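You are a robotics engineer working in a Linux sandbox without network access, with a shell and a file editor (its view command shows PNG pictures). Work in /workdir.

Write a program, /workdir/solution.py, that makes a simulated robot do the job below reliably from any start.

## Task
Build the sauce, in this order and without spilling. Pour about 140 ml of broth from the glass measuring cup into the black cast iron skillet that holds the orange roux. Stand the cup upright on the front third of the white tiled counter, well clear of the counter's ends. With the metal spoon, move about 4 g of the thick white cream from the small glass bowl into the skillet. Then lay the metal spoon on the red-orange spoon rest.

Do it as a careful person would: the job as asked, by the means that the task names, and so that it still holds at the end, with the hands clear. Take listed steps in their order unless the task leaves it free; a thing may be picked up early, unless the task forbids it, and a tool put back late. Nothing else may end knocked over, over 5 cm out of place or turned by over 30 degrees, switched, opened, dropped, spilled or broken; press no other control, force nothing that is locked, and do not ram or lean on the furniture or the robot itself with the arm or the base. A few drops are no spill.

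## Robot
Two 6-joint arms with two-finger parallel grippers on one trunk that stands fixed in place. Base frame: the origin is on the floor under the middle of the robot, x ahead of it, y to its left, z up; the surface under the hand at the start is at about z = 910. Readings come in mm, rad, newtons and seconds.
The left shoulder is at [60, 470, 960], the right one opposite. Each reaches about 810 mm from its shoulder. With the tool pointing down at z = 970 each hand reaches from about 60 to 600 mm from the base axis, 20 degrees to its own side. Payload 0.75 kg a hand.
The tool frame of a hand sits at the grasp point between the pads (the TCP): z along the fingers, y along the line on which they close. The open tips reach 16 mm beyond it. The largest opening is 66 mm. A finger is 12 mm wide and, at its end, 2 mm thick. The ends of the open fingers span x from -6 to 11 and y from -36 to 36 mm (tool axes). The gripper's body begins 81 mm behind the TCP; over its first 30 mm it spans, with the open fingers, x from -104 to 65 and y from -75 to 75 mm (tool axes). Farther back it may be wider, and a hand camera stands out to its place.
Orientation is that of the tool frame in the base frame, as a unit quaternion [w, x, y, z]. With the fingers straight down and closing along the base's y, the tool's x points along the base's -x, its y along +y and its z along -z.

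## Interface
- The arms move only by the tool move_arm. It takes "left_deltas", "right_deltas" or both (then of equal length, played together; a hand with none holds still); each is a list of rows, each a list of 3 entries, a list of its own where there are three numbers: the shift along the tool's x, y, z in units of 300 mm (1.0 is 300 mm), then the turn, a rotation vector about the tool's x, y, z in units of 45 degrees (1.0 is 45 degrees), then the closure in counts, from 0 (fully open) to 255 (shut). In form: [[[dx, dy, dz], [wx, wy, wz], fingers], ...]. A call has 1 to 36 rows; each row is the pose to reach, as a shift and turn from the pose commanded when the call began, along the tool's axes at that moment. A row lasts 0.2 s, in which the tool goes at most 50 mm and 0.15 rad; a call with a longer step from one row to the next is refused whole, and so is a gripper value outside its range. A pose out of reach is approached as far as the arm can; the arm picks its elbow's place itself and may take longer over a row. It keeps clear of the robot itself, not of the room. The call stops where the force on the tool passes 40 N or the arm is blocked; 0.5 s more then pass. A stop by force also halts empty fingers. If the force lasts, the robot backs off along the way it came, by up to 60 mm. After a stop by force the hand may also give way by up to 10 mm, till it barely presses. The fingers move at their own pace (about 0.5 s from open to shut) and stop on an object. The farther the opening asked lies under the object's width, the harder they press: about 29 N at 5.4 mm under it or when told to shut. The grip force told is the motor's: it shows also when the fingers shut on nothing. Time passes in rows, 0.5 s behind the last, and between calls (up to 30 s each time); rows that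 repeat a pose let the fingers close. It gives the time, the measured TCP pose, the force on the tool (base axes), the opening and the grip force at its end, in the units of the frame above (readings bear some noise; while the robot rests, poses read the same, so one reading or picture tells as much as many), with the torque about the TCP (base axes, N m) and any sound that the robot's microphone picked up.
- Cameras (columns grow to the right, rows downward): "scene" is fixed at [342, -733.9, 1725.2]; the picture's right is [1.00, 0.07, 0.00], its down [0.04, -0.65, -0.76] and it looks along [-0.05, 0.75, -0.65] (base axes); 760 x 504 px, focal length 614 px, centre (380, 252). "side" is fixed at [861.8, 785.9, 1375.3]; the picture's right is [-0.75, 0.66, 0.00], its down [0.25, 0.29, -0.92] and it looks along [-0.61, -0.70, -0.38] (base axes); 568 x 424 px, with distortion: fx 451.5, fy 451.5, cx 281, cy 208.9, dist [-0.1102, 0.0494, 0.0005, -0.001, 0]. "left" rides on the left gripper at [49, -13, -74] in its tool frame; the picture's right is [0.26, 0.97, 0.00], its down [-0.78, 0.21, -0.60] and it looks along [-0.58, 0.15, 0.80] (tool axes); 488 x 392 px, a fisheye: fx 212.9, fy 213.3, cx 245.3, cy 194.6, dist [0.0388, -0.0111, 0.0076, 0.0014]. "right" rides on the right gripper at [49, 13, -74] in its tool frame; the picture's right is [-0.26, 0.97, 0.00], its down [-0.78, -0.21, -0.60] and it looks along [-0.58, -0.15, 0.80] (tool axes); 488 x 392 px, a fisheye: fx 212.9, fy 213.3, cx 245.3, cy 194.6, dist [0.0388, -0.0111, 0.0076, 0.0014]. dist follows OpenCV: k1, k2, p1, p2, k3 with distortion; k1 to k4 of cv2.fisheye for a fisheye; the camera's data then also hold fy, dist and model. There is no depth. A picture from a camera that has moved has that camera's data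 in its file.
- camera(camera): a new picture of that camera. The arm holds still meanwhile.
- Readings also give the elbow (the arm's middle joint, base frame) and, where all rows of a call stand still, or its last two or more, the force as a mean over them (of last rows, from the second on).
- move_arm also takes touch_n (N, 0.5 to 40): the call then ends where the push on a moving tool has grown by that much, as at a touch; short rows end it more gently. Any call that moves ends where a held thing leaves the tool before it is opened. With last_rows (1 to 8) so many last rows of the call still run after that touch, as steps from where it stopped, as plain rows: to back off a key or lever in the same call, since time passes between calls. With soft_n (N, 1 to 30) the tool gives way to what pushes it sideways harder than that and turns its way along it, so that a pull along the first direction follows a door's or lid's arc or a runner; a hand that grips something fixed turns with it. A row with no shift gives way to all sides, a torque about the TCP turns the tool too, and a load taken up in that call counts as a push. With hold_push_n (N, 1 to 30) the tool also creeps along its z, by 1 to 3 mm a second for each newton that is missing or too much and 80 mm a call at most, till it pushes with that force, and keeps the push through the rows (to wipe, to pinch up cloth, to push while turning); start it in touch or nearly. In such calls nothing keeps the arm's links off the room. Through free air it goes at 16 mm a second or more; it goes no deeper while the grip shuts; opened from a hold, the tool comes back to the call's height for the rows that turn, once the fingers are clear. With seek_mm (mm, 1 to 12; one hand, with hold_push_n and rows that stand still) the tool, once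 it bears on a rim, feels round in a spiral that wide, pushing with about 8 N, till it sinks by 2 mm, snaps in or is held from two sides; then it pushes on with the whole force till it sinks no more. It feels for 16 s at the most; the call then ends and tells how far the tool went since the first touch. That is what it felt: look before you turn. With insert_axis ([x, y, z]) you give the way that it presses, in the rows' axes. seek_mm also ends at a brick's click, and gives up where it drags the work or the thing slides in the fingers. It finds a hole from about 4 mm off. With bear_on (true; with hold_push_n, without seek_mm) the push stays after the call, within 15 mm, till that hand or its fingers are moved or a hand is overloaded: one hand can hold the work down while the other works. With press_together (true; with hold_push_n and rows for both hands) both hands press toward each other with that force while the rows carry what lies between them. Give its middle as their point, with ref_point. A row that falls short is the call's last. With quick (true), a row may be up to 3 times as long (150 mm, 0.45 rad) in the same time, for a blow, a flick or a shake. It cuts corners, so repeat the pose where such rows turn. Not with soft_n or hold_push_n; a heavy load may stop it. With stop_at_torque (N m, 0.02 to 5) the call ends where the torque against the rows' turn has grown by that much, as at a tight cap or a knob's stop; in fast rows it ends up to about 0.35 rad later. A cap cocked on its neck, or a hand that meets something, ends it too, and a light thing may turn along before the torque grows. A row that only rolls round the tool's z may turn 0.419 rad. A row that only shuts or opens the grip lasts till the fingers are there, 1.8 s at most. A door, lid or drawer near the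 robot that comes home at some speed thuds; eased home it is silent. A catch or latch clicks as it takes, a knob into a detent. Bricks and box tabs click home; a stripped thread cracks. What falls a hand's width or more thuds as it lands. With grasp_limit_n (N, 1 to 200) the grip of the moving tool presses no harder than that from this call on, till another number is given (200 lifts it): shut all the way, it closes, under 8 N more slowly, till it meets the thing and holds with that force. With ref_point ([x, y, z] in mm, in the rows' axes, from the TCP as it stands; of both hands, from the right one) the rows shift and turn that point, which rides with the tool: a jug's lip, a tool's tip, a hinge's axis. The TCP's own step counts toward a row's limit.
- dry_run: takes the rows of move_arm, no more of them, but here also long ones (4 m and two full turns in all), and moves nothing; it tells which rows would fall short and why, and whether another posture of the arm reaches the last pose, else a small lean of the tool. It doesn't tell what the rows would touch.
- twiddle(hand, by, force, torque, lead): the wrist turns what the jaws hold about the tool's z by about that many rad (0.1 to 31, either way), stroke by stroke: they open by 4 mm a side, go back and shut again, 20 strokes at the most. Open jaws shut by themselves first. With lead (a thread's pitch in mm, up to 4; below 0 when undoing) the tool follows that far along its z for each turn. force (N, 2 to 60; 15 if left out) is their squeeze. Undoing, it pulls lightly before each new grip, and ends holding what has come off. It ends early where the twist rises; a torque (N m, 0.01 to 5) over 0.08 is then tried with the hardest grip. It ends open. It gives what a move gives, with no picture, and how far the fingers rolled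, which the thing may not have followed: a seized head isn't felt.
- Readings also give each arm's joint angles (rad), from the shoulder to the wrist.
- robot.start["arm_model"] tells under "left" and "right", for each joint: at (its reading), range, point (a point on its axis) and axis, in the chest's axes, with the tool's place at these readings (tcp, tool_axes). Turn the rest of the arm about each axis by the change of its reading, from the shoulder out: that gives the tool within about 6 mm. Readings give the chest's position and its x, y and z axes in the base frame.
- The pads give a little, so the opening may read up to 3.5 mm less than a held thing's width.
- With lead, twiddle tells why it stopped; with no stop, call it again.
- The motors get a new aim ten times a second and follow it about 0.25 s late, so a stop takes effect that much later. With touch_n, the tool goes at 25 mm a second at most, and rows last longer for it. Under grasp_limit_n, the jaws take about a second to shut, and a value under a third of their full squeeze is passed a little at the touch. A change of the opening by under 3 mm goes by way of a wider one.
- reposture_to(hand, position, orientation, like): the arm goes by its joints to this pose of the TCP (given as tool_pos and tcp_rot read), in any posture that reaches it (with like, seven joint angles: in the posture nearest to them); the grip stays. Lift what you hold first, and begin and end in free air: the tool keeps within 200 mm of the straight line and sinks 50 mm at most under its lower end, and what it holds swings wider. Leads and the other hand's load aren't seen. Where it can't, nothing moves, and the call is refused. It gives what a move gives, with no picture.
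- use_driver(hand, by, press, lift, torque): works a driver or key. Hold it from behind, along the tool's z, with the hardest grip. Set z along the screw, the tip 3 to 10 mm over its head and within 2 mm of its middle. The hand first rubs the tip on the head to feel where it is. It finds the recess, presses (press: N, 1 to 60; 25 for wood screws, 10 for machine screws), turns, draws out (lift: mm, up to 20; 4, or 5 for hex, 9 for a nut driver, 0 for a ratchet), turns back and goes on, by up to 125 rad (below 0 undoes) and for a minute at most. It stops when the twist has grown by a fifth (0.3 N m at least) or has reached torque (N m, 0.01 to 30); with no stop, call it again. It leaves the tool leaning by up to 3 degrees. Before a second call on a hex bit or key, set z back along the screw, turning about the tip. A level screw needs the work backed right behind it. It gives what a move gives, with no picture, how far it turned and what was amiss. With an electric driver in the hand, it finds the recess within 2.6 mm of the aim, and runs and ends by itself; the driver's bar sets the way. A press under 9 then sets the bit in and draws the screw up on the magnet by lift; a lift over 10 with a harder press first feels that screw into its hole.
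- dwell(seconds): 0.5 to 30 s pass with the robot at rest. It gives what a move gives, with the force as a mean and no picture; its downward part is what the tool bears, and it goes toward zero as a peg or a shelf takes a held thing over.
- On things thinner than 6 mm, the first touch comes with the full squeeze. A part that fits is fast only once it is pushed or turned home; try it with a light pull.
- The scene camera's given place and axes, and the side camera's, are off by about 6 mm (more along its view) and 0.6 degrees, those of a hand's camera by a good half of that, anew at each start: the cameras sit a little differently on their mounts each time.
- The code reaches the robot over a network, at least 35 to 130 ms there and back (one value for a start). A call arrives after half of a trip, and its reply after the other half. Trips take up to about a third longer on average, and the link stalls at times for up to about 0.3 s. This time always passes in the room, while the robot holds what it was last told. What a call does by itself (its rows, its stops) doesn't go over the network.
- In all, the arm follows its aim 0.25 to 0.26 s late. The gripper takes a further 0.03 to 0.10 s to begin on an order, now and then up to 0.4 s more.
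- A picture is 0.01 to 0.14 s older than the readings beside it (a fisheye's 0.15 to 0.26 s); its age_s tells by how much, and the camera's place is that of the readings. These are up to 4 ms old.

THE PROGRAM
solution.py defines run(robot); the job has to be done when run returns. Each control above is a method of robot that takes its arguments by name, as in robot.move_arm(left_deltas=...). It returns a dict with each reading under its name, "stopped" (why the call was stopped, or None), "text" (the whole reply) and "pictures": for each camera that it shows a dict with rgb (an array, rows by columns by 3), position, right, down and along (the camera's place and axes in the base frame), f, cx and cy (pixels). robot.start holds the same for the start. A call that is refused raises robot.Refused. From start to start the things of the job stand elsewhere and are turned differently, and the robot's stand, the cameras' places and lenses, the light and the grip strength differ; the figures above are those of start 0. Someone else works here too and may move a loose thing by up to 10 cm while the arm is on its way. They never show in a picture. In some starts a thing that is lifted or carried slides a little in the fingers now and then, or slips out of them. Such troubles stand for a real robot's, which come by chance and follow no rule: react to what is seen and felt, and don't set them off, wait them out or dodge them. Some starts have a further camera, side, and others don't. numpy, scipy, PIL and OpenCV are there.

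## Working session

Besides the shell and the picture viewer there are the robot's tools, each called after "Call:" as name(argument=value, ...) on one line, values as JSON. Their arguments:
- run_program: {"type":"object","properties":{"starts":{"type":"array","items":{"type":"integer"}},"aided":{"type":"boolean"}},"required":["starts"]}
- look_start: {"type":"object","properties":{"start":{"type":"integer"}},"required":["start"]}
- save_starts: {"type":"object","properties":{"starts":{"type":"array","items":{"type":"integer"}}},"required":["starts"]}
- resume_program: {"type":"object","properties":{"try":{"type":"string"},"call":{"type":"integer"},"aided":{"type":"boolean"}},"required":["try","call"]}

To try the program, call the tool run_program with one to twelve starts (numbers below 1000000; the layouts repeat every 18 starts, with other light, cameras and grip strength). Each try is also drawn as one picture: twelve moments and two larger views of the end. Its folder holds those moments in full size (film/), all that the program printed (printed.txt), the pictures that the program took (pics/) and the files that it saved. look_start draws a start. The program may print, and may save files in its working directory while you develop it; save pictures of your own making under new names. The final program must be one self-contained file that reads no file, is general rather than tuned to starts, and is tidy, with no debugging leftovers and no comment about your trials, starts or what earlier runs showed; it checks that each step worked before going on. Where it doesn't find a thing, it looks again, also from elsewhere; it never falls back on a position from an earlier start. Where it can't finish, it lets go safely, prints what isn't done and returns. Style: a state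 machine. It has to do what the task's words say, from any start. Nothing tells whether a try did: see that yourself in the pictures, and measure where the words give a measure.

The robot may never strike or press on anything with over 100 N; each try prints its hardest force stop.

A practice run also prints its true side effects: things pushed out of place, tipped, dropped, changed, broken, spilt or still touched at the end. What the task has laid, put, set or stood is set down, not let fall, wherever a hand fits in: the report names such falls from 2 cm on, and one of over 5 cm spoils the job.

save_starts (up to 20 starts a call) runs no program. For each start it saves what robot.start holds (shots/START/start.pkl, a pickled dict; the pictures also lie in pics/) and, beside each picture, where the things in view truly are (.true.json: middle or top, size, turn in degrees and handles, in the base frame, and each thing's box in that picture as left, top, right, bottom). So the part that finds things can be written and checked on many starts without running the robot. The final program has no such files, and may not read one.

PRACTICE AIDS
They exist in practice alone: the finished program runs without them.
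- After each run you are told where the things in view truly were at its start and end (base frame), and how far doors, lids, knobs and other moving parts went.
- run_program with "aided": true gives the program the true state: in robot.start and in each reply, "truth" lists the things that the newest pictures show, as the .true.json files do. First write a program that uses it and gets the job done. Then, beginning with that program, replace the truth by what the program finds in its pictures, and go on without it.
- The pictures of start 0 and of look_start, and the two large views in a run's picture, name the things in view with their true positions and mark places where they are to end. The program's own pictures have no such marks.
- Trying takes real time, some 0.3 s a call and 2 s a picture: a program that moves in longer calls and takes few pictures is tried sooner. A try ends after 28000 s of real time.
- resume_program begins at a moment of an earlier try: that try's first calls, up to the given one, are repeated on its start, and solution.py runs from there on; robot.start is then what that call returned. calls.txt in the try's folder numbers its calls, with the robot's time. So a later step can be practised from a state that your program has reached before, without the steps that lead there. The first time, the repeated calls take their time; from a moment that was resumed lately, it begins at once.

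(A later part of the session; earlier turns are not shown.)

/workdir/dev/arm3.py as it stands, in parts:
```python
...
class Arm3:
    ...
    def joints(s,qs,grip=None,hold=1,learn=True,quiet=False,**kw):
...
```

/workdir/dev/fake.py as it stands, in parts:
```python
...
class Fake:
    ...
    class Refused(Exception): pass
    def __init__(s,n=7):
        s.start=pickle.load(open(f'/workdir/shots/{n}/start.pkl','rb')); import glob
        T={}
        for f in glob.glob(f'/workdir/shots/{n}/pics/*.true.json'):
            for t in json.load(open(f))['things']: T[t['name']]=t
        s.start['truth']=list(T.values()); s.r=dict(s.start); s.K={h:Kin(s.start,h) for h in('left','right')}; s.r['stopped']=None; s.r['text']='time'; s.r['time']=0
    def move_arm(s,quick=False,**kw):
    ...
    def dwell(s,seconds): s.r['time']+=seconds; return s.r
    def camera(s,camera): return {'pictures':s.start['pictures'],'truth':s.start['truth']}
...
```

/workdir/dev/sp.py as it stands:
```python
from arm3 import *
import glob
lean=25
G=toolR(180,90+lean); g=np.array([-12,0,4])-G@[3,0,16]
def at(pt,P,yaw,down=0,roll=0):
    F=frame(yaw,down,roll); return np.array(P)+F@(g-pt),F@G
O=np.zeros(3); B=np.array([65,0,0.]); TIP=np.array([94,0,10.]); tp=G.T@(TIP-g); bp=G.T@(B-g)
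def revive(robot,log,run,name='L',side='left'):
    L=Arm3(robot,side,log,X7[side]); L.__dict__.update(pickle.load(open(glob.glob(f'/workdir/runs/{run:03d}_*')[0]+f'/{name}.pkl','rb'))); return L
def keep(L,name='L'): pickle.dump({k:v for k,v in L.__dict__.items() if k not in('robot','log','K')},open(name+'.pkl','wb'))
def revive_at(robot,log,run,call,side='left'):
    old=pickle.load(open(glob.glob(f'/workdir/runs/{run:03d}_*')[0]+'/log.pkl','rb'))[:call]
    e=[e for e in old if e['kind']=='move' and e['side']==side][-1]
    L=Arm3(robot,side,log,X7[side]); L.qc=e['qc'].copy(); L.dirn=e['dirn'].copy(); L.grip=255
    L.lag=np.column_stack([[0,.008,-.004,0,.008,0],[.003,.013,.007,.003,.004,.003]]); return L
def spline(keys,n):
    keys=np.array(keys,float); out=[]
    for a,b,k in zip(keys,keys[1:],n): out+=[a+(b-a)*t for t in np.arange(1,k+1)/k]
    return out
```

View /workdir/dev/m2.png

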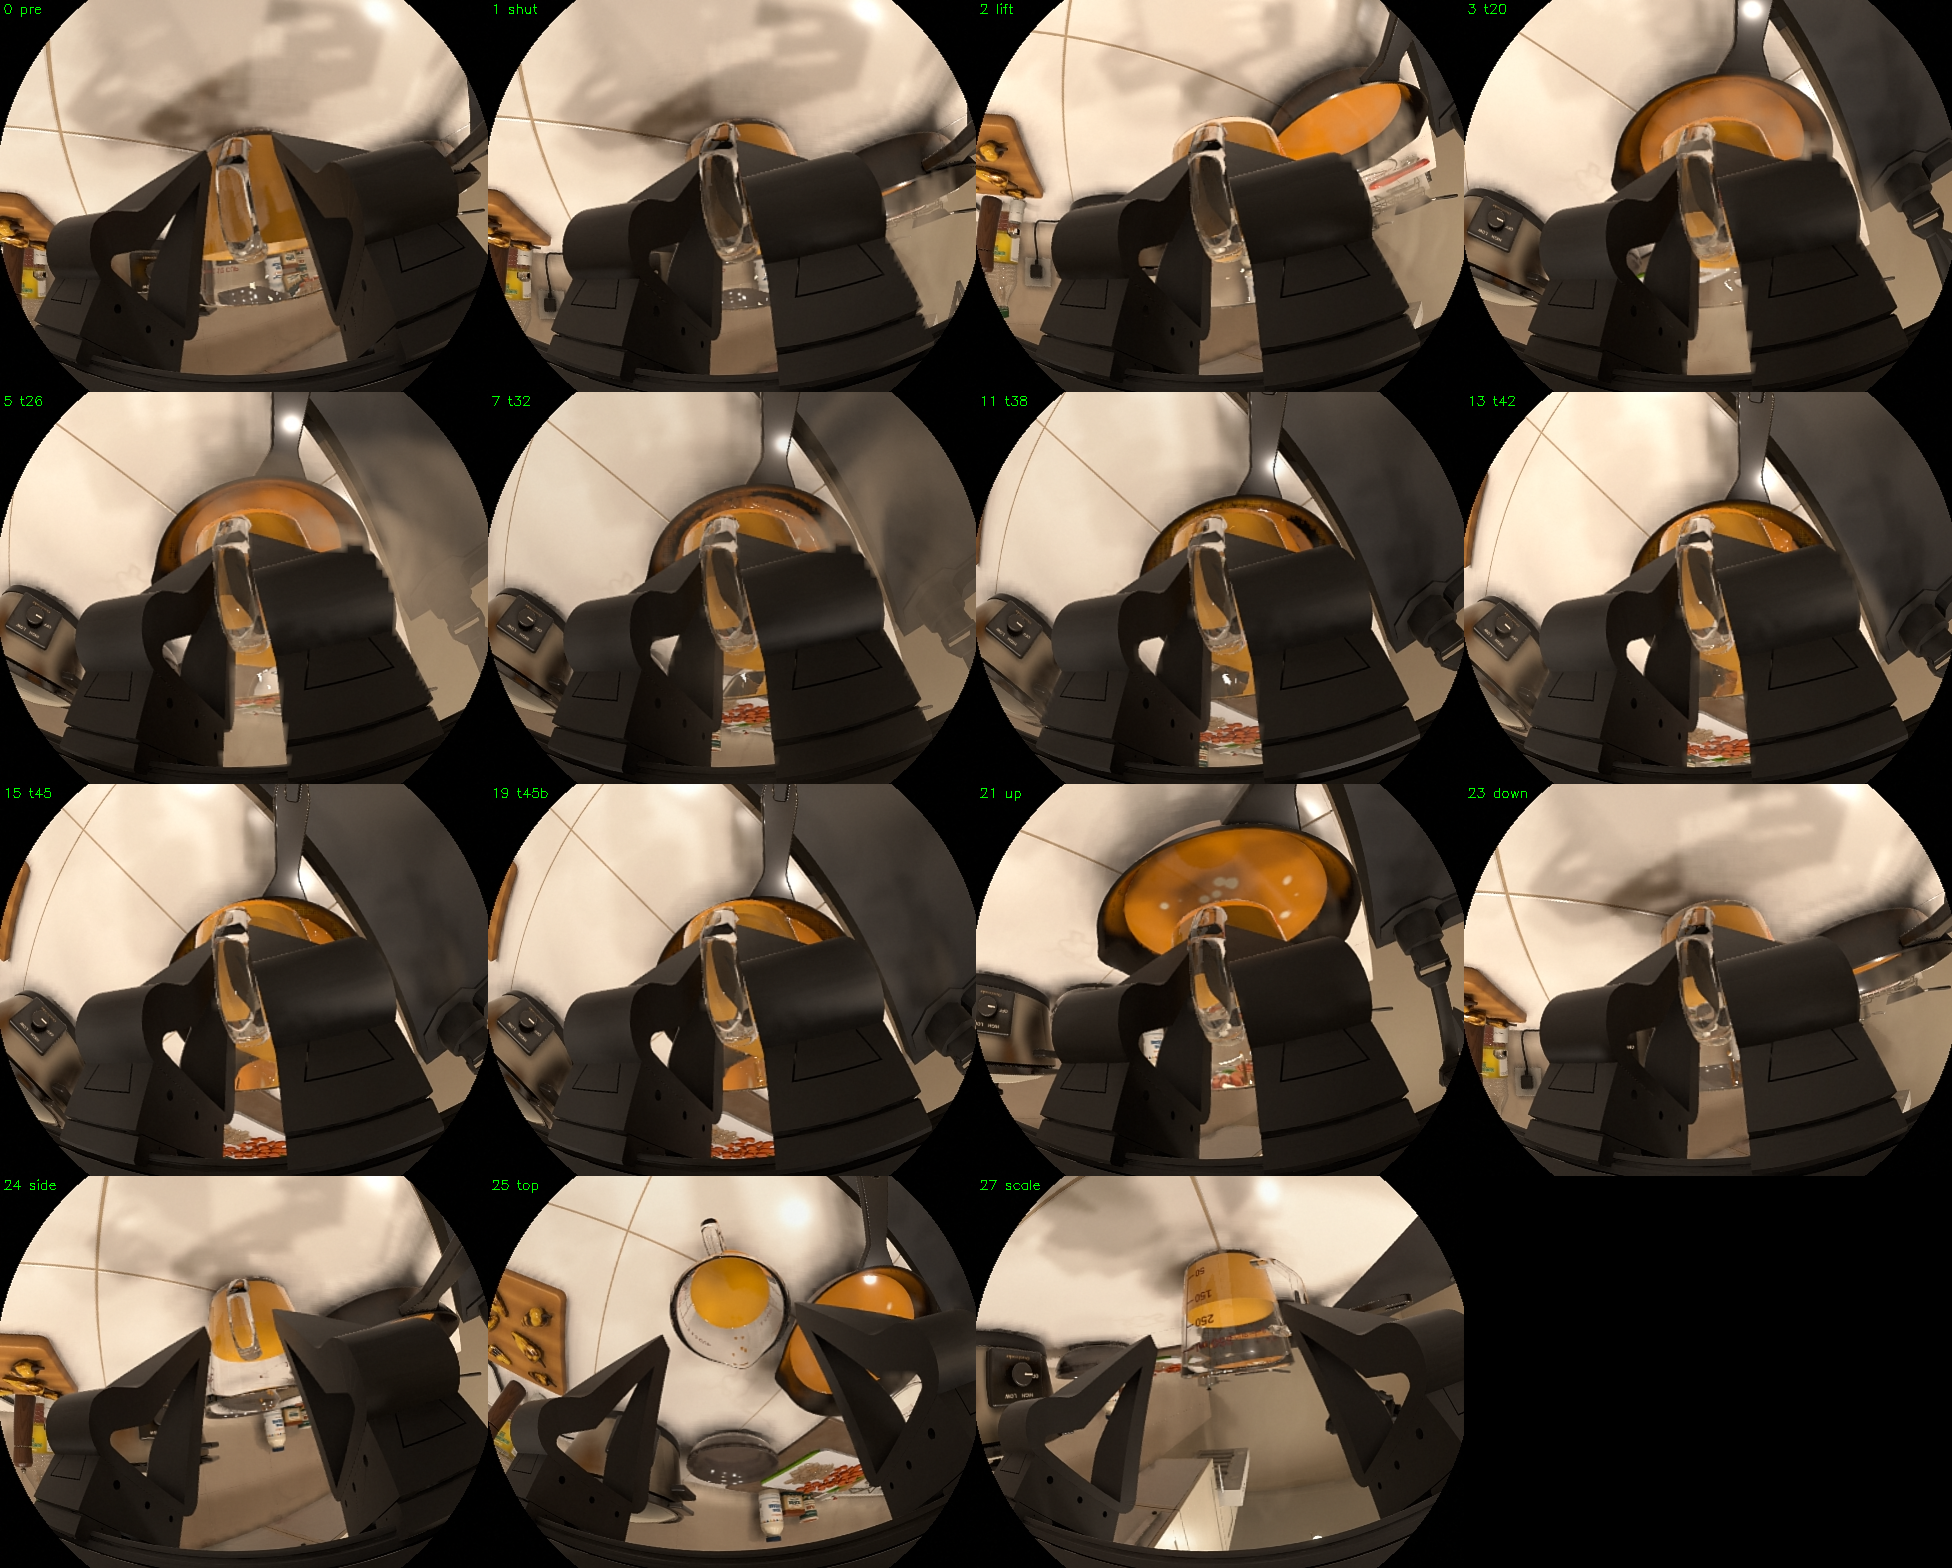

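View /workdir/dev/m1.png

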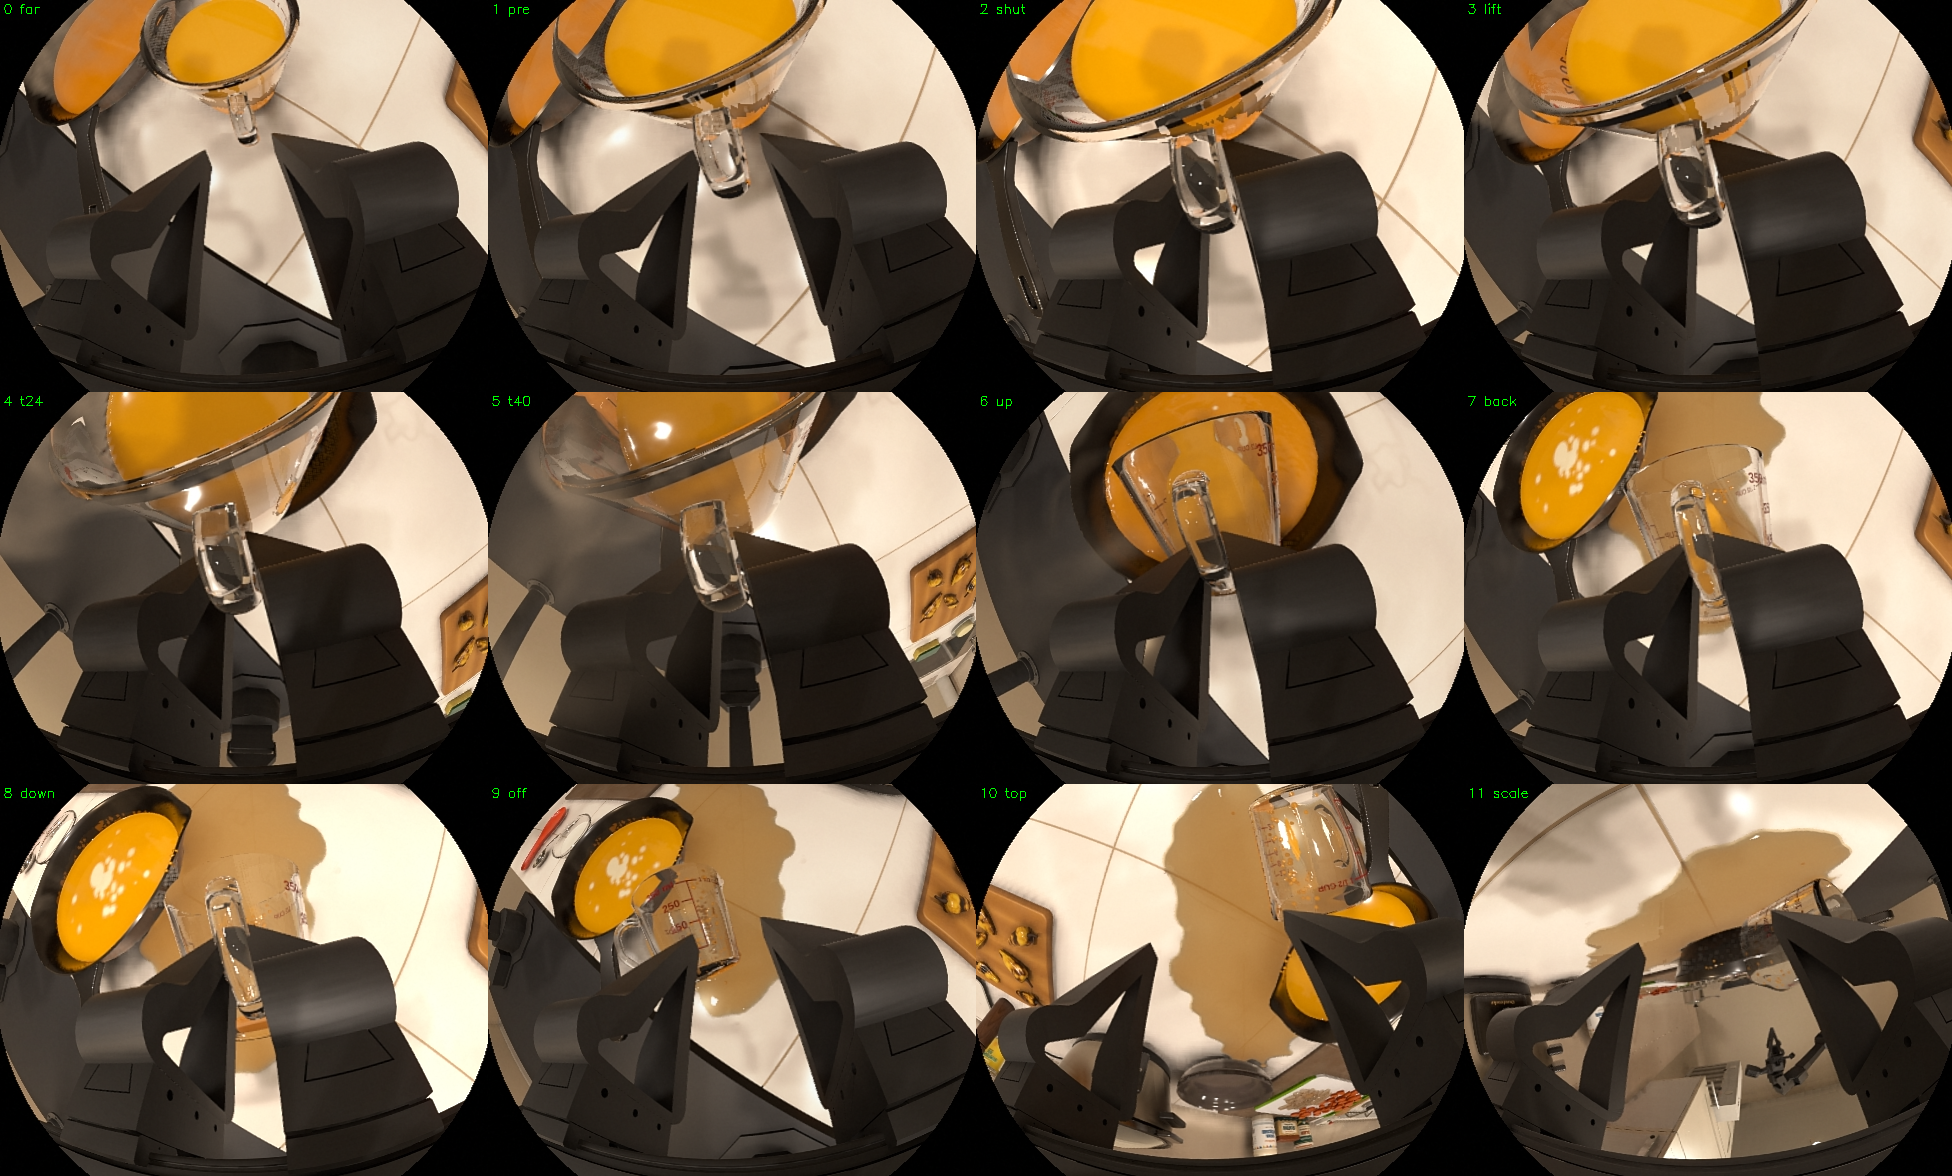

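```bash
mkdir -p /workdir/src; cd /workdir; cat > src/a_base.py <<'E'
"""Builds the sauce: pours the broth, stands the cup, adds the cream, lays the spoon on its rest.

Lengths are in mm, volumes in ml, masses in g. Named angles (yaw, pitch, roll, tilt) are in
degrees; joint angles and rotation vectors are in radians.
"""
import cv2
import numpy as np
from scipy.spatial.transform import Rotation

BROTH_ML = 140.0
CREAM_G = 4.0
COUNTER_Z = 910.0
UP = np.array([0.0, 0.0, 1.0])


class Trouble(Exception):
    """A step did not work."""


# ---------------------------------------------------------------- geometry

def turn(vector):
    return Rotation.from_rotvec(np.asarray(vector, float)).as_matrix()


def turn_vector(matrix):
    return Rotation.from_matrix(matrix).as_rotvec()


def attitude(yaw, pitch=0.0, roll=0.0):
    """Axes whose x heads to yaw and dips by pitch, rolled about that x."""
    return Rotation.from_euler("ZYX", [yaw, pitch, roll], degrees=True).as_matrix()


def tool_axes(yaw, pitch, roll=0.0):
    """Fingers heading to yaw and dipping by pitch; with no roll the camera is underneath."""
    return attitude(yaw, pitch + 90) @ attitude(roll)


def heading(yaw):
    return attitude(yaw)[:, 0]


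def bearing(vector):
    return float(np.degrees(np.arctan2(vector[1], vector[0])))


def wrap(angle):
    return (angle + 180.0) % 360.0 - 180.0


def unit(vectors):
    return vectors / (np.linalg.norm(vectors, axis=-1, keepdims=True) + 1e-12)


def apart(a, b):
    """The level distance between two points."""
    return float(np.hypot(a[0] - b[0], a[1] - b[1]))


def ease(count):
    t = np.arange(1, count + 1) / count
    return t * t * (3 - 2 * t)


class Pose:
    """A place and a set of axes; a @ b chains them, and pose(points) maps points."""

    def __init__(self, pos, rot=None):
        self.pos = np.array(pos, float)
        self.rot = np.eye(3) if rot is None else rot

    def __call__(self, points):
        return np.asarray(points, float) @ self.rot.T + self.pos

    def __matmul__(self, other):
        return Pose(self(other.pos), self.rot @ other.rot)

    @classmethod
    def placing(cls, point, place, rot):
        """The pose with these axes that has one of its own points at a given place."""
        return cls(np.asarray(place, float) - rot @ np.asarray(point, float), rot)

    def inverse(self):
        return Pose(-self.rot.T @ self.pos, self.rot.T)

    def shifted(self, shift):
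        return Pose(self.pos + shift, self.rot)

    def angle_to(self, other):
        return float(np.linalg.norm(turn_vector(self.rot.T @ other.rot)))

    @property
    def yaw(self):
        return bearing(self.rot[:, 0])

    @property
    def pitch(self):
        return float(np.degrees(np.arctan2(-self.rot[2, 0], self.rot[2, 2])))


# ---------------------------------------------------------------- pictures

class View:
    """A picture of a hand's fisheye camera, with the pose it was taken from."""

    def __init__(self, picture, pose):
        self.rgb = np.asarray(picture["rgb"], np.float32)
        self.pose = pose
        self.focal = np.array([picture["f"], picture.get("fy", picture["f"])])
        self.centre = np.array([picture["cx"], picture["cy"]])
        self.dist = np.r_[1.0, picture["dist"]][::-1]
        lit = (cv2.blur(self.rgb.max(-1), (3, 3)) > 10).astype(np.uint8)
        self.clear = cv2.erode(lit, np.ones((7, 7), np.uint8), borderValue=0) > 0

    def pixels_of(self, rays):
        across = np.hypot(rays[..., 0], rays[..., 1]) + 1e-9
        angle = np.arctan2(across, rays[..., 2])
        bent = angle * np.polyval(self.dist, angle ** 2)
        return rays[..., :2] * (bent / across)[..., None] * self.focal + self.centre

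    def project(self, points):
        return self.pixels_of(self.pose.inverse()(points))


def sample(image, pixels):
    """The image's values at an array (rows, columns, 2) of pixels; zero outside it."""
    pixels = pixels.astype(np.float32)
    return cv2.remap(np.asarray(image, np.float32), pixels[..., 0], pixels[..., 1], cv2.INTER_LINEAR)


def straight_edges(view):
    """The planes through the camera and each straight edge: normals, lengths, middle rays."""
    grey = np.sqrt(view.rgb[..., 1:].mean(-1) * 255)
    detector = cv2.createLineSegmentDetector(cv2.LSD_REFINE_STD, 0.8, 0.6, 1.2)
    focal, half = 260.0, 300
    u, v = np.meshgrid(np.arange(-half, half + 1.0), np.arange(-half, half + 1.0))
    grid = np.dstack([u, v, np.full(u.shape, focal)])
    found = [np.zeros((0, 2, 3))]
    for aside in ([-0.45, -0.6, 0], [-0.45, 0.6, 0], [0.45, -0.6, 0], [0.45, 0.6, 0]):
        flat = sample(grey, view.pixels_of(grid @ turn(aside).T)).astype(np.uint8)
        lines = detector.detect(flat)[0]
        if lines is not None:
            ends = np.dstack([lines.reshape(-1, 2, 2) - half, np.full((len(lines), 2), focal)])
            found.append(unit(ends @ turn(aside).T))
    ends = np.concatenate(found)
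    normals = np.cross(ends[:, 0], ends[:, 1])
    lengths = np.linalg.norm(normals, axis=1)
    if not len(ends):
        return normals, lengths, normals
    keep = (lengths > 0.07) & (sample(view.clear, view.pixels_of(ends)) > 0.5).all(1)
    return unit(normals[keep]), lengths[keep], unit(ends[keep].mean(1))


def room_attitude(view):
    """The camera's true axes as told by the room's square edges, and their information matrix."""
    normals, lengths, middles = straight_edges(view)
    rot, spread = view.pose.rot, np.radians(4)
    sigma = np.hypot(0.0012 / lengths[:, None] * np.sqrt(1 - (middles @ rot.T) ** 2), 0.003)
    steps = np.radians(np.arange(-9, 10))
    trials = np.stack(np.meshgrid(steps, steps, steps), -1).reshape(-1, 3)
    trials = trials[np.linalg.norm(trials, axis=1) < np.radians(10)]
    miss = np.einsum("wij,nj->wni", turn(trials), normals @ rot.T) / np.hypot(sigma, 0.008)
    votes = np.exp(-0.5 * miss ** 2).max(-1) @ lengths
    votes *= np.exp(-0.05 * (trials ** 2).sum(1) / spread ** 2)
    rot, rows = turn(trials[votes.argmax()]) @ rot, np.arange(len(normals))
    for step in range(12):
        planes, width = normals @ rot.T, np.hypot(sigma, 0.008 * 0.6 ** step)
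        axis = np.abs(planes / width).argmin(1)
        miss, width = planes[rows, axis], width[rows, axis]
        weight = (np.abs(miss) < 4 * width) / (1 + (miss / width) ** 2 / 4) ** 2 / width ** 2
        slope = np.cross(planes, np.eye(3)[axis])
        information = (slope.T * weight) @ slope + np.eye(3) / spread ** 2
        rot = turn(-np.linalg.solve(information, slope.T @ (weight * miss))) @ rot
    return rot, np.linalg.inv(np.linalg.inv(information) + np.radians(0.15) ** 2 * np.eye(3))


E
cat > src/b_arm.py <<'E'
# ---------------------------------------------------------------- arms

JOINTS = [0, 1, 3, 4, 5, 6]
OPEN, SHUT = 0, 255


class Chain:
    """The kinematics of one arm."""

    def __init__(self, start, side):
        model = start["arm_model"][side]
        chest = Pose(start["chest position"], np.array(start["chest axes"]).T)
        self.zero = np.array(model["at"])[JOINTS]
        self.low, self.high = np.array(model["range"])[JOINTS].T
        self.points = chest(np.array(model["point"])[JOINTS])
        self.axes = unit(np.array(model["axis"])[JOINTS] @ chest.rot.T)
        self.tool = chest @ Pose(model["tcp"], turn(turn_vector(np.array(model["tool_axes"]).T)))
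        self.shoulder = self.points[0]

    def motion(self, angles):
        """The tool's pose and its Jacobian."""
        link, axes, points = Pose([0, 0, 0]), [], []
        turns = turn(self.axes * (angles - self.zero)[:, None])
        for axis, point, rot in zip(self.axes, self.points, turns):
            axes.append(link.rot @ axis)
            points.append(link(point))
            link = link @ Pose.placing(point, point, rot)
        tool = link @ self.tool
        return tool, np.hstack([np.cross(axes, tool.pos - points), axes]).T

    def forward(self, angles):
        return self.motion(angles)[0]

    def inverse(self, goal, seed, margin=0.0):
        """The joint angles nearest to the goal, and whether they reach it."""
        angles, scale = np.array(seed, float), np.array([300, 300, 300, 1, 1, 1.0])
        for _ in range(40):
            tool, slope = self.motion(angles)
            miss = np.r_[goal.pos - tool.pos, turn_vector(goal.rot @ tool.rot.T)] / scale
            if np.abs(miss).max() < 2e-4:
                break
            slope = slope / scale[:, None]
            step = slope.T @ np.linalg.solve(slope @ slope.T + 1e-4 * np.eye(6), miss)
            step *= min(1, 0.4 / (np.abs(step).max() + 1e-12))
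            angles = np.clip(angles + step, self.low + margin, self.high - margin)
        return angles, np.abs(miss).max() < 1e-3


class Arm:
    """Moves one hand in true coordinates, making up for joint offsets, sag and friction."""

    OFFSET_SPREAD = np.radians([0.7, 0.3, 0.3, 2.5, 2.5, 2.5, 0.35, 0.35, 0.35])
    FRICTION_BAND = np.array([0.005, 0.011, 0.008, 0.005, 0.005, 0.006])

    def __init__(self, robot, side):
        self.robot, self.side = robot, side
        self.chain = Chain(robot.start, side)
        self.reply, self.grip = robot.start, OPEN
        self.offsets = np.zeros(6)
        self.lag = np.column_stack([np.zeros(6), self.FRICTION_BAND])
        self.lag_cov = np.array([np.diag([0.006 ** 2, 0.002 ** 2])] * 6)
        self.sense = np.zeros(6)
        self.commanded, self.aim = self.reading(), self.reading()
        picture = robot.start["pictures"][side]
        axes = turn(turn_vector(np.column_stack([picture["right"], picture["down"], picture["along"]])))
        self.mount = Pose([48.7, 13.0 if side == "right" else -13.0, -74.0], self.pose().rot.T @ axes)

    def reading(self):
        w, x, y, z = self.reply[f"{self.side}_tcp_rot"]
        told = Pose(self.reply[f"{self.side}_tool_pos"], Rotation.from_quat([x, y, z, w]).as_matrix())
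        return self.chain.inverse(told, np.array(self.reply[f"{self.side}_joint angles"])[JOINTS], -0.1)[0]

    def pose(self):
        return self.chain.forward(self.reading() + self.offsets)

    def goal(self):
        return self.chain.forward(self.aim)

    def width(self):
        return self.reply[f"{self.side}_width"]

    def look(self):
        picture = self.robot.camera(camera=self.side)["pictures"][self.side]
        return View(picture, self.pose() @ self.mount)

    def calibrate(self, views, readings):
        """Finds the joint offsets and the camera's turn on its mount from the room's edges."""
        seen = [room_attitude(view) for view in views]
        found = np.zeros(9)
        for step in range(10):
            normal = np.diag(self.OFFSET_SPREAD ** -2)
            pull = -normal @ found
            for angles, (rot, information) in zip(readings, seen):
                tool, slope = self.chain.motion(angles + found[:6])
                slope = np.hstack([slope[3:], tool.rot])
                miss = turn_vector(rot @ (tool.rot @ turn(found[6:]) @ self.mount.rot).T)
                weight = information / (1 + miss @ information @ miss / 9)
                normal += slope.T @ weight @ slope
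                pull += slope.T @ weight @ miss
            found += np.linalg.solve(normal, pull)
        self.aim = self.aim + found[:6] - self.offsets
        self.offsets = found[:6]
        self.mount = Pose(self.mount.pos, turn(found[6:]) @ self.mount.rot)

    def solve(self, goal, margin=0.08):
        """Joint angles for a pose, elbow up; None where there are none."""
        swing = np.sign(self.chain.axes[0, 2]) * np.radians(bearing(goal.pos - self.chain.shoulder))
        for roll in (self.aim[5], -2, 0, 2):
            angles, reached = self.chain.inverse(goal, [swing, 0, 1.5, 0, 1.3, roll], margin)
            if reached and abs(angles[3]) < 2.2:
                return angles
        return None

    def send(self, commands, **options):
        """Plays joint commands as rows; tells whether all of them ran."""
        limit = np.array([47, 0.14]) * (3 if options.get("quick") else 1)
        rows, last = [], self.commanded
        for angles in commands:
            a, b = self.chain.forward(last), self.chain.forward(angles)
            excess = (np.array([np.linalg.norm(b.pos - a.pos), a.angle_to(b)]) / limit).max()
            parts = 1 if excess < 1 else int(np.ceil(1.3 * excess))
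            rows += [last + (angles - last) * (k + 1) / parts for k in range(parts)]
            last = angles
        for first in range(0, len(rows), 36):
            back = self.chain.forward(self.commanded).inverse()
            steps = [back @ self.chain.forward(angles) for angles in rows[first:first + 36]]
            deltas = [[(step.pos / 300).tolist(), (turn_vector(step.rot) * 4 / np.pi).tolist(), self.grip]
                      for step in steps]
            self.reply = self.robot.move_arm(**{f"{self.side}_deltas": deltas}, **options)
            self.commanded = rows[first:first + 36][-1]
            if self.reply["stopped"] or "out of reach" in self.reply["text"]:
                self.commanded = self.reading()
                self.aim = self.commanded + self.offsets
                self.lag_cov[:, 0, 0] += 0.01 ** 2
                return False
        return True

    def follow(self, aims, hold=1, learn=True, **options):
        """Follows true joint angles, and learns from the lag that is left at the end."""
        before = last = self.reading() + self.offsets
        commands = []
        for aim in aims:
            moved = np.abs(aim - last) > 0.0015
            self.sense = np.where(moved, np.sign(aim - last), self.sense)
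            last = np.where(moved, aim, last)
            commands.append(aim - self.offsets - self.lag[:, 0] + 0.85 * self.sense * self.lag[:, 1])
        self.aim = aims[-1]
        if not self.send(commands + commands[-1:] * hold, **options):
            raise Trouble(f"the {self.side} arm was stopped ({self.reply['stopped'] or 'out of reach'})")
        if learn:
            lag = self.reading() - self.commanded
            self.lag_cov[:, 0, 0] += (0.002 + 0.01 * min(0.5, np.abs(self.aim - before)[1:].max())) ** 2
            for joint, cov in enumerate(self.lag_cov):
                row = np.array([1, -self.sense[joint]])
                gain = cov @ row / (row @ cov @ row + 0.002 ** 2)
                self.lag[joint] += gain * (lag[joint] - row @ self.lag[joint])
                cov -= np.outer(gain, row @ cov)

    def trace(self, poses, **options):
        """Goes through tool poses, one to a row."""
        aims = [self.aim]
        for pose in poses:
            angles, reached = self.chain.inverse(pose, aims[-1])
            if not reached:
                raise Trouble(f"the {self.side} arm cannot reach {np.round(pose.pos)}")
            aims.append(angles)
        self.follow(aims[1:], **options)

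    def go(self, goal, about=(0, 0, 0), step=35.0, swivel=0.11, **options):
        """Moves so that one point of the tool's frame runs along a straight line."""
        start = self.goal()
        a, b, twist = start(about), goal(about), turn_vector(start.rot.T @ goal.rot)
        way = np.linalg.norm(b - a) + np.linalg.norm(about) * np.linalg.norm(twist)
        count = int(np.ceil(1.5 * max(1, way / step, np.linalg.norm(twist) / swivel)))
        self.trace([Pose.placing(about, a + (b - a) * t, start.rot @ turn(twist * t)) for t in ease(count)],
                   **options)

    def swing(self, goal, pace=1.0):
        """Moves through free air by the joints."""
        end = self.solve(goal)
        if end is None:
            raise Trouble(f"the {self.side} arm cannot reach {np.round(goal.pos)}")
        poses = [self.chain.forward(self.aim + (end - self.aim) * t) for t in np.linspace(0, 1, 21)]
        rows = 20 * max(max(np.linalg.norm(a.pos - b.pos) / 100, a.angle_to(b) / 0.35)
                        for a, b in zip(poses, poses[1:]))
        self.follow([self.aim + (end - self.aim) * t for t in ease(int(1.5 * rows / pace) + 2)], quick=True)

    def settle(self, within=1.5):
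        for _ in range(3):
            now, goal = self.pose(), self.goal()
            if np.linalg.norm(now.pos - goal.pos) < within and now.angle_to(goal) < 0.012:
                break
            self.follow([self.aim])

    def set_grip(self, grip, rows=3):
        self.grip = grip
        self.send([self.commanded] * rows)


E
cat > src/z_rec.py <<'E'


# ================================================================ development wrapper
import pickle as _pickle, time as _time, traceback as _tb
np.set_printoptions(suppress=True, linewidth=220, precision=2)
LOG = []
NOTE = {'tag': ''}
_NAMES = ('measuring cup', 'spoon', 'prep bowl', 'spoon rest', 'cast iron skillet', 'front counter')
TRUTH = {}


class Recorder:
    def __init__(s, robot):
        s._r = robot; s.start = robot.start; s.Refused = robot.Refused; s.n = 0; s.note(robot.start)

    def note(s, r):
        for t in r.get('truth') or []:
            if t['name'] in _NAMES: TRUTH[t['name']] = t

    def __getattr__(s, name):
        def call(**kw):
            t = _time.time(); r = getattr(s._r, name)(**kw); s.n += 1; s.note(r)
            LOG.append(dict(kind=name, n=s.n, kw=kw, wall=_time.time() - t, tag=NOTE['tag'], r=dict(r)))
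            if name != 'camera':
                extra = [l for l in r['text'].split('\n') if not l.startswith(('time', 'left_', 'right_', 'chest', 'left joints', 'right joints'))]
                if extra: print('   #', s.n, extra)
            return r
        return call


_look, _follow, _grip = Arm.look, Arm.follow, Arm.set_grip
def look(s, *a, **k):
    v = _look(s, *a, **k)
    LOG[-1].update(side=s.side, pos=v.pose.pos, rot=v.pose.rot, reading=s.reading(), offsets=s.offsets.copy(), mount=(s.mount.pos.copy(), s.mount.rot.copy()), truth=dict(TRUTH), width=s.width())
    print(f"   [pic {sum(e['kind']=='camera' for e in LOG)-1} call {LOG[-1]['n']} {s.side} {NOTE['tag']}]")
    return v
def show(s):
    p, g = s.pose(), s.goal(); r = s.reply; e = LOG[-1]
    e.update(side=s.side, pos=p.pos, rot=p.rot, truth=dict(TRUTH))
    print(f"   #{e['n']} t={r['time']} w{e['wall']:.0f} {s.side[0]} {NOTE['tag']} aim {np.round(g.pos,1)} err {np.round(p.pos-g.pos,1)} rot {np.round(np.degrees(turn_vector(p.rot@g.rot.T)),1)} F {r[s.side+'_force']} w {s.width()} q {np.round(s.aim,2)}")
def follow(s, *a, **k):
    _follow(s, *a, **k); show(s)
def set_grip(s, *a, **k):
    _grip(s, *a, **k); show(s)
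Arm.look, Arm.follow, Arm.set_grip = look, follow, set_grip
_run = run
def run(robot):
    t = _time.time()
    try:
        _run(Recorder(robot))
    except Exception:
        print(_tb.format_exc())
    finally:
        _pickle.dump(LOG, open('log.pkl', 'wb')); print('wall', round(_time.time() - t), 'began', _time.strftime('%H:%M:%S', _time.gmtime(t)))
E
cat > src/x1.py <<'E'
SURVEY = {
 "right": [((330, -400, 1150), 10, 88, 0), ((330, -150, 1150), 35, 95, 60), ((260, -230, 1120), -10, 65, 0), ((330, -120, 1130), 100, 70, 150), ((340, -300, 1150), 20, 90, -100)],
 "left": [((330, 440, 1150), -10, 88, 0), ((330, 200, 1150), -35, 95, -60), ((260, 300, 1120), 10, 65, 0), ((330, 250, 1130), -100, 70, -150), ((340, 380, 1150), -20, 90, 100)],
}
def tag(t): NOTE['tag'] = t
def run(robot):
    R, L = Arm(robot, 'right'), Arm(robot, 'left')
    def park(a): a.swing(Pose([280, 470 * (1 if a.side == 'left' else -1), 1160], tool_axes(0, 90)))
    tag('park'); park(L)
    for a in (R, L):
        views, qs = [], []; tag('survey')
        for p, y, d, r in SURVEY[a.side]:
            a.swing(Pose(p, tool_axes(y, d, r))); views.append(a.look()); qs.append(a.reading())
        a.calibrate(views, qs); print('offsets', np.degrees(a.offsets))
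        if a is R: park(R)
    park(L)
    def cup():
        t = TRUTH['measuring cup']; y = t['yaw'] + 180
        return Pose(np.r_[t['centre'][:2], 910] + 8 * heading(y), attitude(y))
    def inhand(a, name):
        t = TRUTH[name]; p = a.pose(); print('   INHAND', name, NOTE['tag'], np.round(p.inverse()(t['centre']), 1), 'tilt', t['tilt'], 'yaw', t['yaw'], 'foot', t['foot_top_z'], 'toolpitch', round(np.degrees(np.arcsin(-p.rot[2, 2])), 1), 'w', a.width())
    G = Pose.placing([0, 0, 16], [-34, 0, 33], tool_axes(0, 57, 180))
    c = cup(); tag('cuptop')
    R.swing(c @ Pose.placing([49, 13, -74], [-25, 0, 250], tool_axes(0, 85, 180))); R.look()
    c = cup(); tag('cupfar'); R.go(c @ G @ Pose([-15, 0, -95])); R.settle(); R.look()
    c = cup(); tag('cuppre'); R.grip = 110; R.go(c @ G @ Pose([0, 0, -50])); R.settle(); R.look()
    c = cup(); tag('cupat'); R.go(c @ G, step=12, learn=False); R.set_grip(SHUT, 5); R.look(); inhand(R, 'measuring cup')
    tag('cuplift'); R.go((c @ G).shifted(20 * UP), step=10); inhand(R, 'measuring cup'); R.look()
    R.go((c @ G).shifted(80 * UP), step=20); inhand(R, 'measuring cup')
    pan = np.r_[TRUTH['cast iron skillet']['centre'][:2], 910] + [47, 47, 0]
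    lip = [56, 0, 96]; y = bearing(pan - R.chain.shoulder) + 5
    def over(th): return Pose.placing(lip, pan - 15 * heading(y) + UP * (80 + 96 * np.cos(np.radians(th)) - 19 * np.sin(np.radians(th))), attitude(y, th)) @ G
    tag('cupover'); R.go(over(0), step=25); inhand(R, 'measuring cup'); R.look()
    tag('cuptilt'); R.go(over(15), swivel=0.05); inhand(R, 'measuring cup'); R.look()
    robot.dwell(seconds=3); inhand(R, 'measuring cup')
    tag('cupback'); R.go(over(0), swivel=0.05); inhand(R, 'measuring cup')
    R.go((c @ G).shifted(80 * UP), step=25); inhand(R, 'measuring cup')
    R.go((c @ G).shifted(20 * UP), step=20); inhand(R, 'measuring cup'); R.look()
    t = TRUTH['measuring cup']; tag('cupdown')
    R.go(R.goal().shifted(-UP * (t['foot_top_z'][0] - 910 + 4)), step=8, learn=False); inhand(R, 'measuring cup')
    R.set_grip(110); R.go(R.goal() @ Pose([0, 0, -95])); R.grip = 0
    tag('cuptop2'); R.go(c @ Pose.placing([49, 13, -74], [-25, 0, 250], tool_axes(0, 85, 180))); R.look(); park(R)
    def spoon():
        t = TRUTH['spoon']; return Pose(np.r_[t['centre'][:2], 910], attitude(t['yaw']))
    S = Pose.placing([3, 0, 16], [-12, 0, 4], tool_axes(180, 115))
    def fix(s):
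        for d in (0, 4, -4, 8, -8, 12, -12):
            p = Pose(s.pos, attitude(s.yaw + d))
            if all(L.solve((p @ S).shifted(z * UP)) is not None for z in (0, 60, 130)): return p
    s = fix(spoon()); tag('spoonfar'); L.swing((s @ S).shifted(130 * UP)); L.look()
    s = fix(spoon()); tag('spoonpre'); L.grip = 130; L.go((s @ S).shifted(50 * UP)); L.settle(); L.look()
    s = fix(spoon()); tag('spoonat'); L.go((s @ S).shifted(15 * UP)); L.settle(); L.look()
    L.go((s @ S).shifted(-6 * UP), step=6, learn=False); z = L.pose().pos[2] - (s @ S).pos[2]; print('   landed at', z)
    L.go((s @ S).shifted((z + 2) * UP), learn=False); L.set_grip(SHUT, 4); inhand(L, 'spoon')
    tag('spoonlift'); L.go((s @ S).shifted(25 * UP)); inhand(L, 'spoon'); L.look()
    L.go((s @ S).shifted(130 * UP)); inhand(L, 'spoon')
    b = np.r_[TRUTH['prep bowl']['centre'][:2], 910]; y = bearing(b - L.chain.shoulder) + 20; TIP = [94, 0, 10]
    tag('bowlfar'); L.swing(Pose.placing(TIP, b + 60 * heading(y) + 130 * UP, attitude(y, 0)) @ S, 0.5); inhand(L, 'spoon'); L.look()
    tag('bowlpre'); L.go(Pose.placing(TIP, b + 15 * heading(y) + 55 * UP, attitude(y, 30)) @ S); inhand(L, 'spoon'); L.look()
    tag('tipup'); L.go(Pose.placing(TIP, b + 28 * heading(y) + 140 * UP, attitude(y, -14)) @ S); inhand(L, 'spoon'); L.look()
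    t = TRUTH['spoon rest']; r = fix(Pose(np.r_[t['centre'][:2], 910], attitude(t['yaw'] + 90)))
    tag('restfar'); L.swing((r @ S).shifted(130 * UP), 0.5); inhand(L, 'spoon'); L.look()
    tag('restpre'); L.go((r @ S).shifted(50 * UP)); inhand(L, 'spoon'); L.look()
    tag('restat'); L.go((r @ S).shifted(8 * UP), step=10); inhand(L, 'spoon'); L.set_grip(195)
    tag('restend'); L.go((r @ S).shifted(130 * UP)); L.set_grip(0); L.look()
E
cat src/a_base.py src/b_arm.py src/x1.py src/z_rec.py > solution.py
sed -i 's/^    def __init__(s,n=7):/    def __init__(s,n=7):\n        s.n=n/' dev/fake.py
for s in 7 16 8 3; do python dev/fake.py $s 2>&1 | cut -c1-200 | grep -v "^   #\|INHAND\|\[pic" ; done; python dev/fake.py 7 | cut -c1-200 | head -40
```

```text
offsets [-0.11 -0.01 -0.01 -0.5  -2.87 -0.63]
offsets [ 0.22  0.08  0.08  3.43 -2.86 -2.34]
Traceback (most recent call last):
  File "/workdir/solution.py", line 491, in run
    _run(Recorder(robot))
    ~~~~^^^^^^^^^^^^^^^^^
  File "/workdir/solution.py", line 400, in run
    R.swing(c @ Pose.placing([49, 13, -74], [-25, 0, 250], tool_axes(0, 85, 180))); R.look()
    ~~~~~~~^^^^^^^^^^^^^^^^^^^^^^^^^^^^^^^^^^^^^^^^^^^^^^^^^^^^^^^^^^^^^^^^^^^^^^^
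  File "/workdir/solution.py", line 359, in swing
    raise Trouble(f"the {self.side} arm cannot reach {np.round(goal.pos)}")
solution.Trouble: the right arm cannot reach [ 319. -243. 1082.]

wall 3 began 14:05:13
offsets [-0.12 -0.03 -0.03 -0.25 -1.99 -1.76]
offsets [ 0.15  0.1   0.1   2.12  5.81 -1.74]
   landed at -5.663939250334238
wall 3 began 14:05:16
offsets [ 0.58  0.1   0.1   5.63  0.1  -2.44]
offsets [ 0.34  0.02  0.02 -1.32 -3.7  -3.98]
Traceback (most recent call last):
  File "/workdir/solution.py", line 491, in run
    _run(Recorder(robot))
    ~~~~^^^^^^^^^^^^^^^^^
  File "/workdir/solution.py", line 400, in run
    R.swing(c @ Pose.placing([49, 13, -74], [-25, 0, 250], tool_axes(0, 85, 180))); R.look()
    ~~~~~~~^^^^^^^^^^^^^^^^^^^^^^^^^^^^^^^^^^^^^^^^^^^^^^^^^^^^^^^^^^^^^^^^^^^^^^^
  File "/workdir/solution.py", line 359, in swing
    raise Trouble(f"the {self.side} arm cannot reach {np.round(goal.pos)}")
solution.Trouble: the right arm cannot reach [ 319. -243. 1082.]

wall 4 began 14:05:20
offsets [ 0.28  0.04  0.04  0.26 -1.93 -3.62]
offsets [ 0.07  0.08  0.08  3.35  0.44 -1.67]
FAKE unreachable [ 341.34 -145.56 1050.52] [0.84 0.03 1.61 0.05 1.19 3.05]
FAKE unreachable [ 340.73 -146.54 1052.88] [0.84 0.04 1.57 0.04 1.24 3.05]
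FAKE unreachable [ 340.49 -146.91 1053.78] [0.84 0.05 1.56 0.04 1.26 3.05]
FAKE unreachable [ 340.49 -146.91 1053.78] [0.84 0.05 1.56 0.04 1.26 3.05]
FAKE unreachable [ 340.31 -146.34 1053.61] [0.84 0.04 1.58 0.04 1.23 3.05]
FAKE unreachable [ 341.56 -145.92 1051.26] [0.84 0.02 1.61 0.05 1.19 3.05]
   landed at -5.7499055549983495
wall 4 began 14:05:24
   #1 t=1.6 w0 l park aim [ 280.  470. 1160.] err [-1.7  0.9  0.1] rot [ 0.  -0.4 -0. ] F [0.5, -1.1, 0.7] w 65.9 q [ 0.   -0.4   1.63  0.    1.91 -0.  ]
   #2 t=3.0 w0 r survey aim [ 330. -400. 1150.] err [ 3.2  1.2 -0.6] rot [-0.2 -0.2 -0.1] F [-0.8, -0.2, -1.4] w 65.9 q [ 0.26 -0.25  1.53 -0.    1.82  0.08]
   [pic 0 call 3 right survey]
   #4 t=5.0 w0 r survey aim [ 330. -150. 1150.] err [-2.1 -0.6  0.3] rot [-0.1  0.6  0.2] F [-0.8, -0.2, -1.4] w 65.9 q [0.86 0.38 0.74 0.03 2.11 1.31]
   [pic 1 call 5 right survey]
   #6 t=6.6 w0 r survey aim [ 260. -230. 1120.] err [-0.4 -4.   1.9] rot [ 0.2 -0.6  0.6] F [-0.8, -0.2, -1.4] w 65.9 q [ 1.14 -0.25  1.71 -0.42  1.57  1.29]
   [pic 2 call 7 right survey]
   #8 t=8.6 w0 r survey aim [ 330. -120. 1130.] err [ 3.9  0.1 -2.7] rot [-0.2  0.7 -0.7] F [-0.8, -0.2, -1.4] w 65.9 q [0.79 0.16 1.17 0.28 1.6  1.7 ]
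   [pic 3 call 9 right survey]
   #10 t=12.4 w0 r survey aim [ 340. -300. 1150.] err [-2.3 -2.4  1.4] rot [-0.1 -0.3  0.3] F [-0.8, -0.2, -1.4] w 65.9 q [ 0.55 -0.06  1.34 -0.    1.86 -1.55]
   [pic 4 call 11 right survey]
offsets [-0.11 -0.01 -0.01 -0.5  -2.87 -0.63]
   #12 t=15.4 w0 r survey aim [ 280. -470. 1160.] err [ 0.1  0.9 -0. ] rot [ 0.2 -0.  -0.2] F [-0.8, -0.2, -1.4] w 65.9 q [-0.   -0.4   1.63  0.    1.91 -0.  ]
   #13 t=16.6 w0 l survey aim [ 330.  440. 1150.] err [ 4.7 -3.7 -1.1] rot [-0.2  0.4 -0.5] F [0.5, -1.1, 0.7] w 65.9 q [ 0.11 -0.27  1.56  0.    1.82 -0.07]
   [pic 5 call 14 left survey]
   #15 t=18.6 w0 l survey aim [ 330.  200. 1150.] err [-1.2  0.7 -0.1] rot [0.4 0.4 0.6] F [0.5, -1.1, 0.7] w 65.9 q [0.78 0.2  1.   0.02 2.02 1.22]
   [pic 6 call 16 left survey]
   #17 t=20.2 w0 l survey aim [ 260.  300. 1120.] err [0.3 2.2 0.9] rot [-0.  -0.6 -0.5] F [0.5, -1.1, 0.7] w 65.9 q [ 1.01 -0.45  1.87 -0.4   1.55  1.15]
   [pic 7 call 18 left survey]
   #19 t=22.2 w0 l survey aim [ 330.  250. 1130.] err [ 1.7 -0.2 -0.8] rot [-0.   0.7  0.5] F [0.5, -1.1, 0.7] w 65.9 q [ 0.5  -0.11  1.51  0.33  1.63  1.41]
   [pic 8 call 20 left survey]
   #21 t=26.0 w0 l survey aim [ 340.  380. 1150.] err [-1.2  1.4  2.3] rot [ 0.1 -0.5 -0.2] F [0.5, -1.1, 0.7] w 65.9 q [ 0.31 -0.18  1.46 -0.    1.85 -1.78]
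   [pic 9 call 22 left survey]
offsets [ 0.22  0.08  0.08  3.43 -2.86 -2.34]
   #23 t=29.0 w0 l survey aim [ 280.  470. 1160.] err [-0.5 -0.1 -1.8] rot [0.  0.3 0.3] F [0.5, -1.1, 0.7] w 65.9 q [ 0.   -0.4   1.63 -0.    1.91 -0.  ]
Traceback (most recent call last):
  File "/workdir/solution.py", line 491, in run
    _run(Recorder(robot))
    ~~~~^^^^^^^^^^^^^^^^^
  File "/workdir/solution.py", line 400, in run
    R.swing(c @ Pose.placing([49, 13, -74], [-25, 0, 250], tool_axes(0, 85, 180))); R.look()
    ~~~~~~~^^^^^^^^^^^^^^^^^^^^^^^^^^^^^^^^^^^^^^^^^^^^^^^^^^^^^^^^^^^^^^^^^^^^^^^
  File "/workdir/solution.py", line 359, in swing
    raise Trouble(f"the {self.side} arm cannot reach {np.round(goal.pos)}")
solution.Trouble: the right arm cannot reach [ 319. -243. 1082.]

wall 4 began 14:05:28
```

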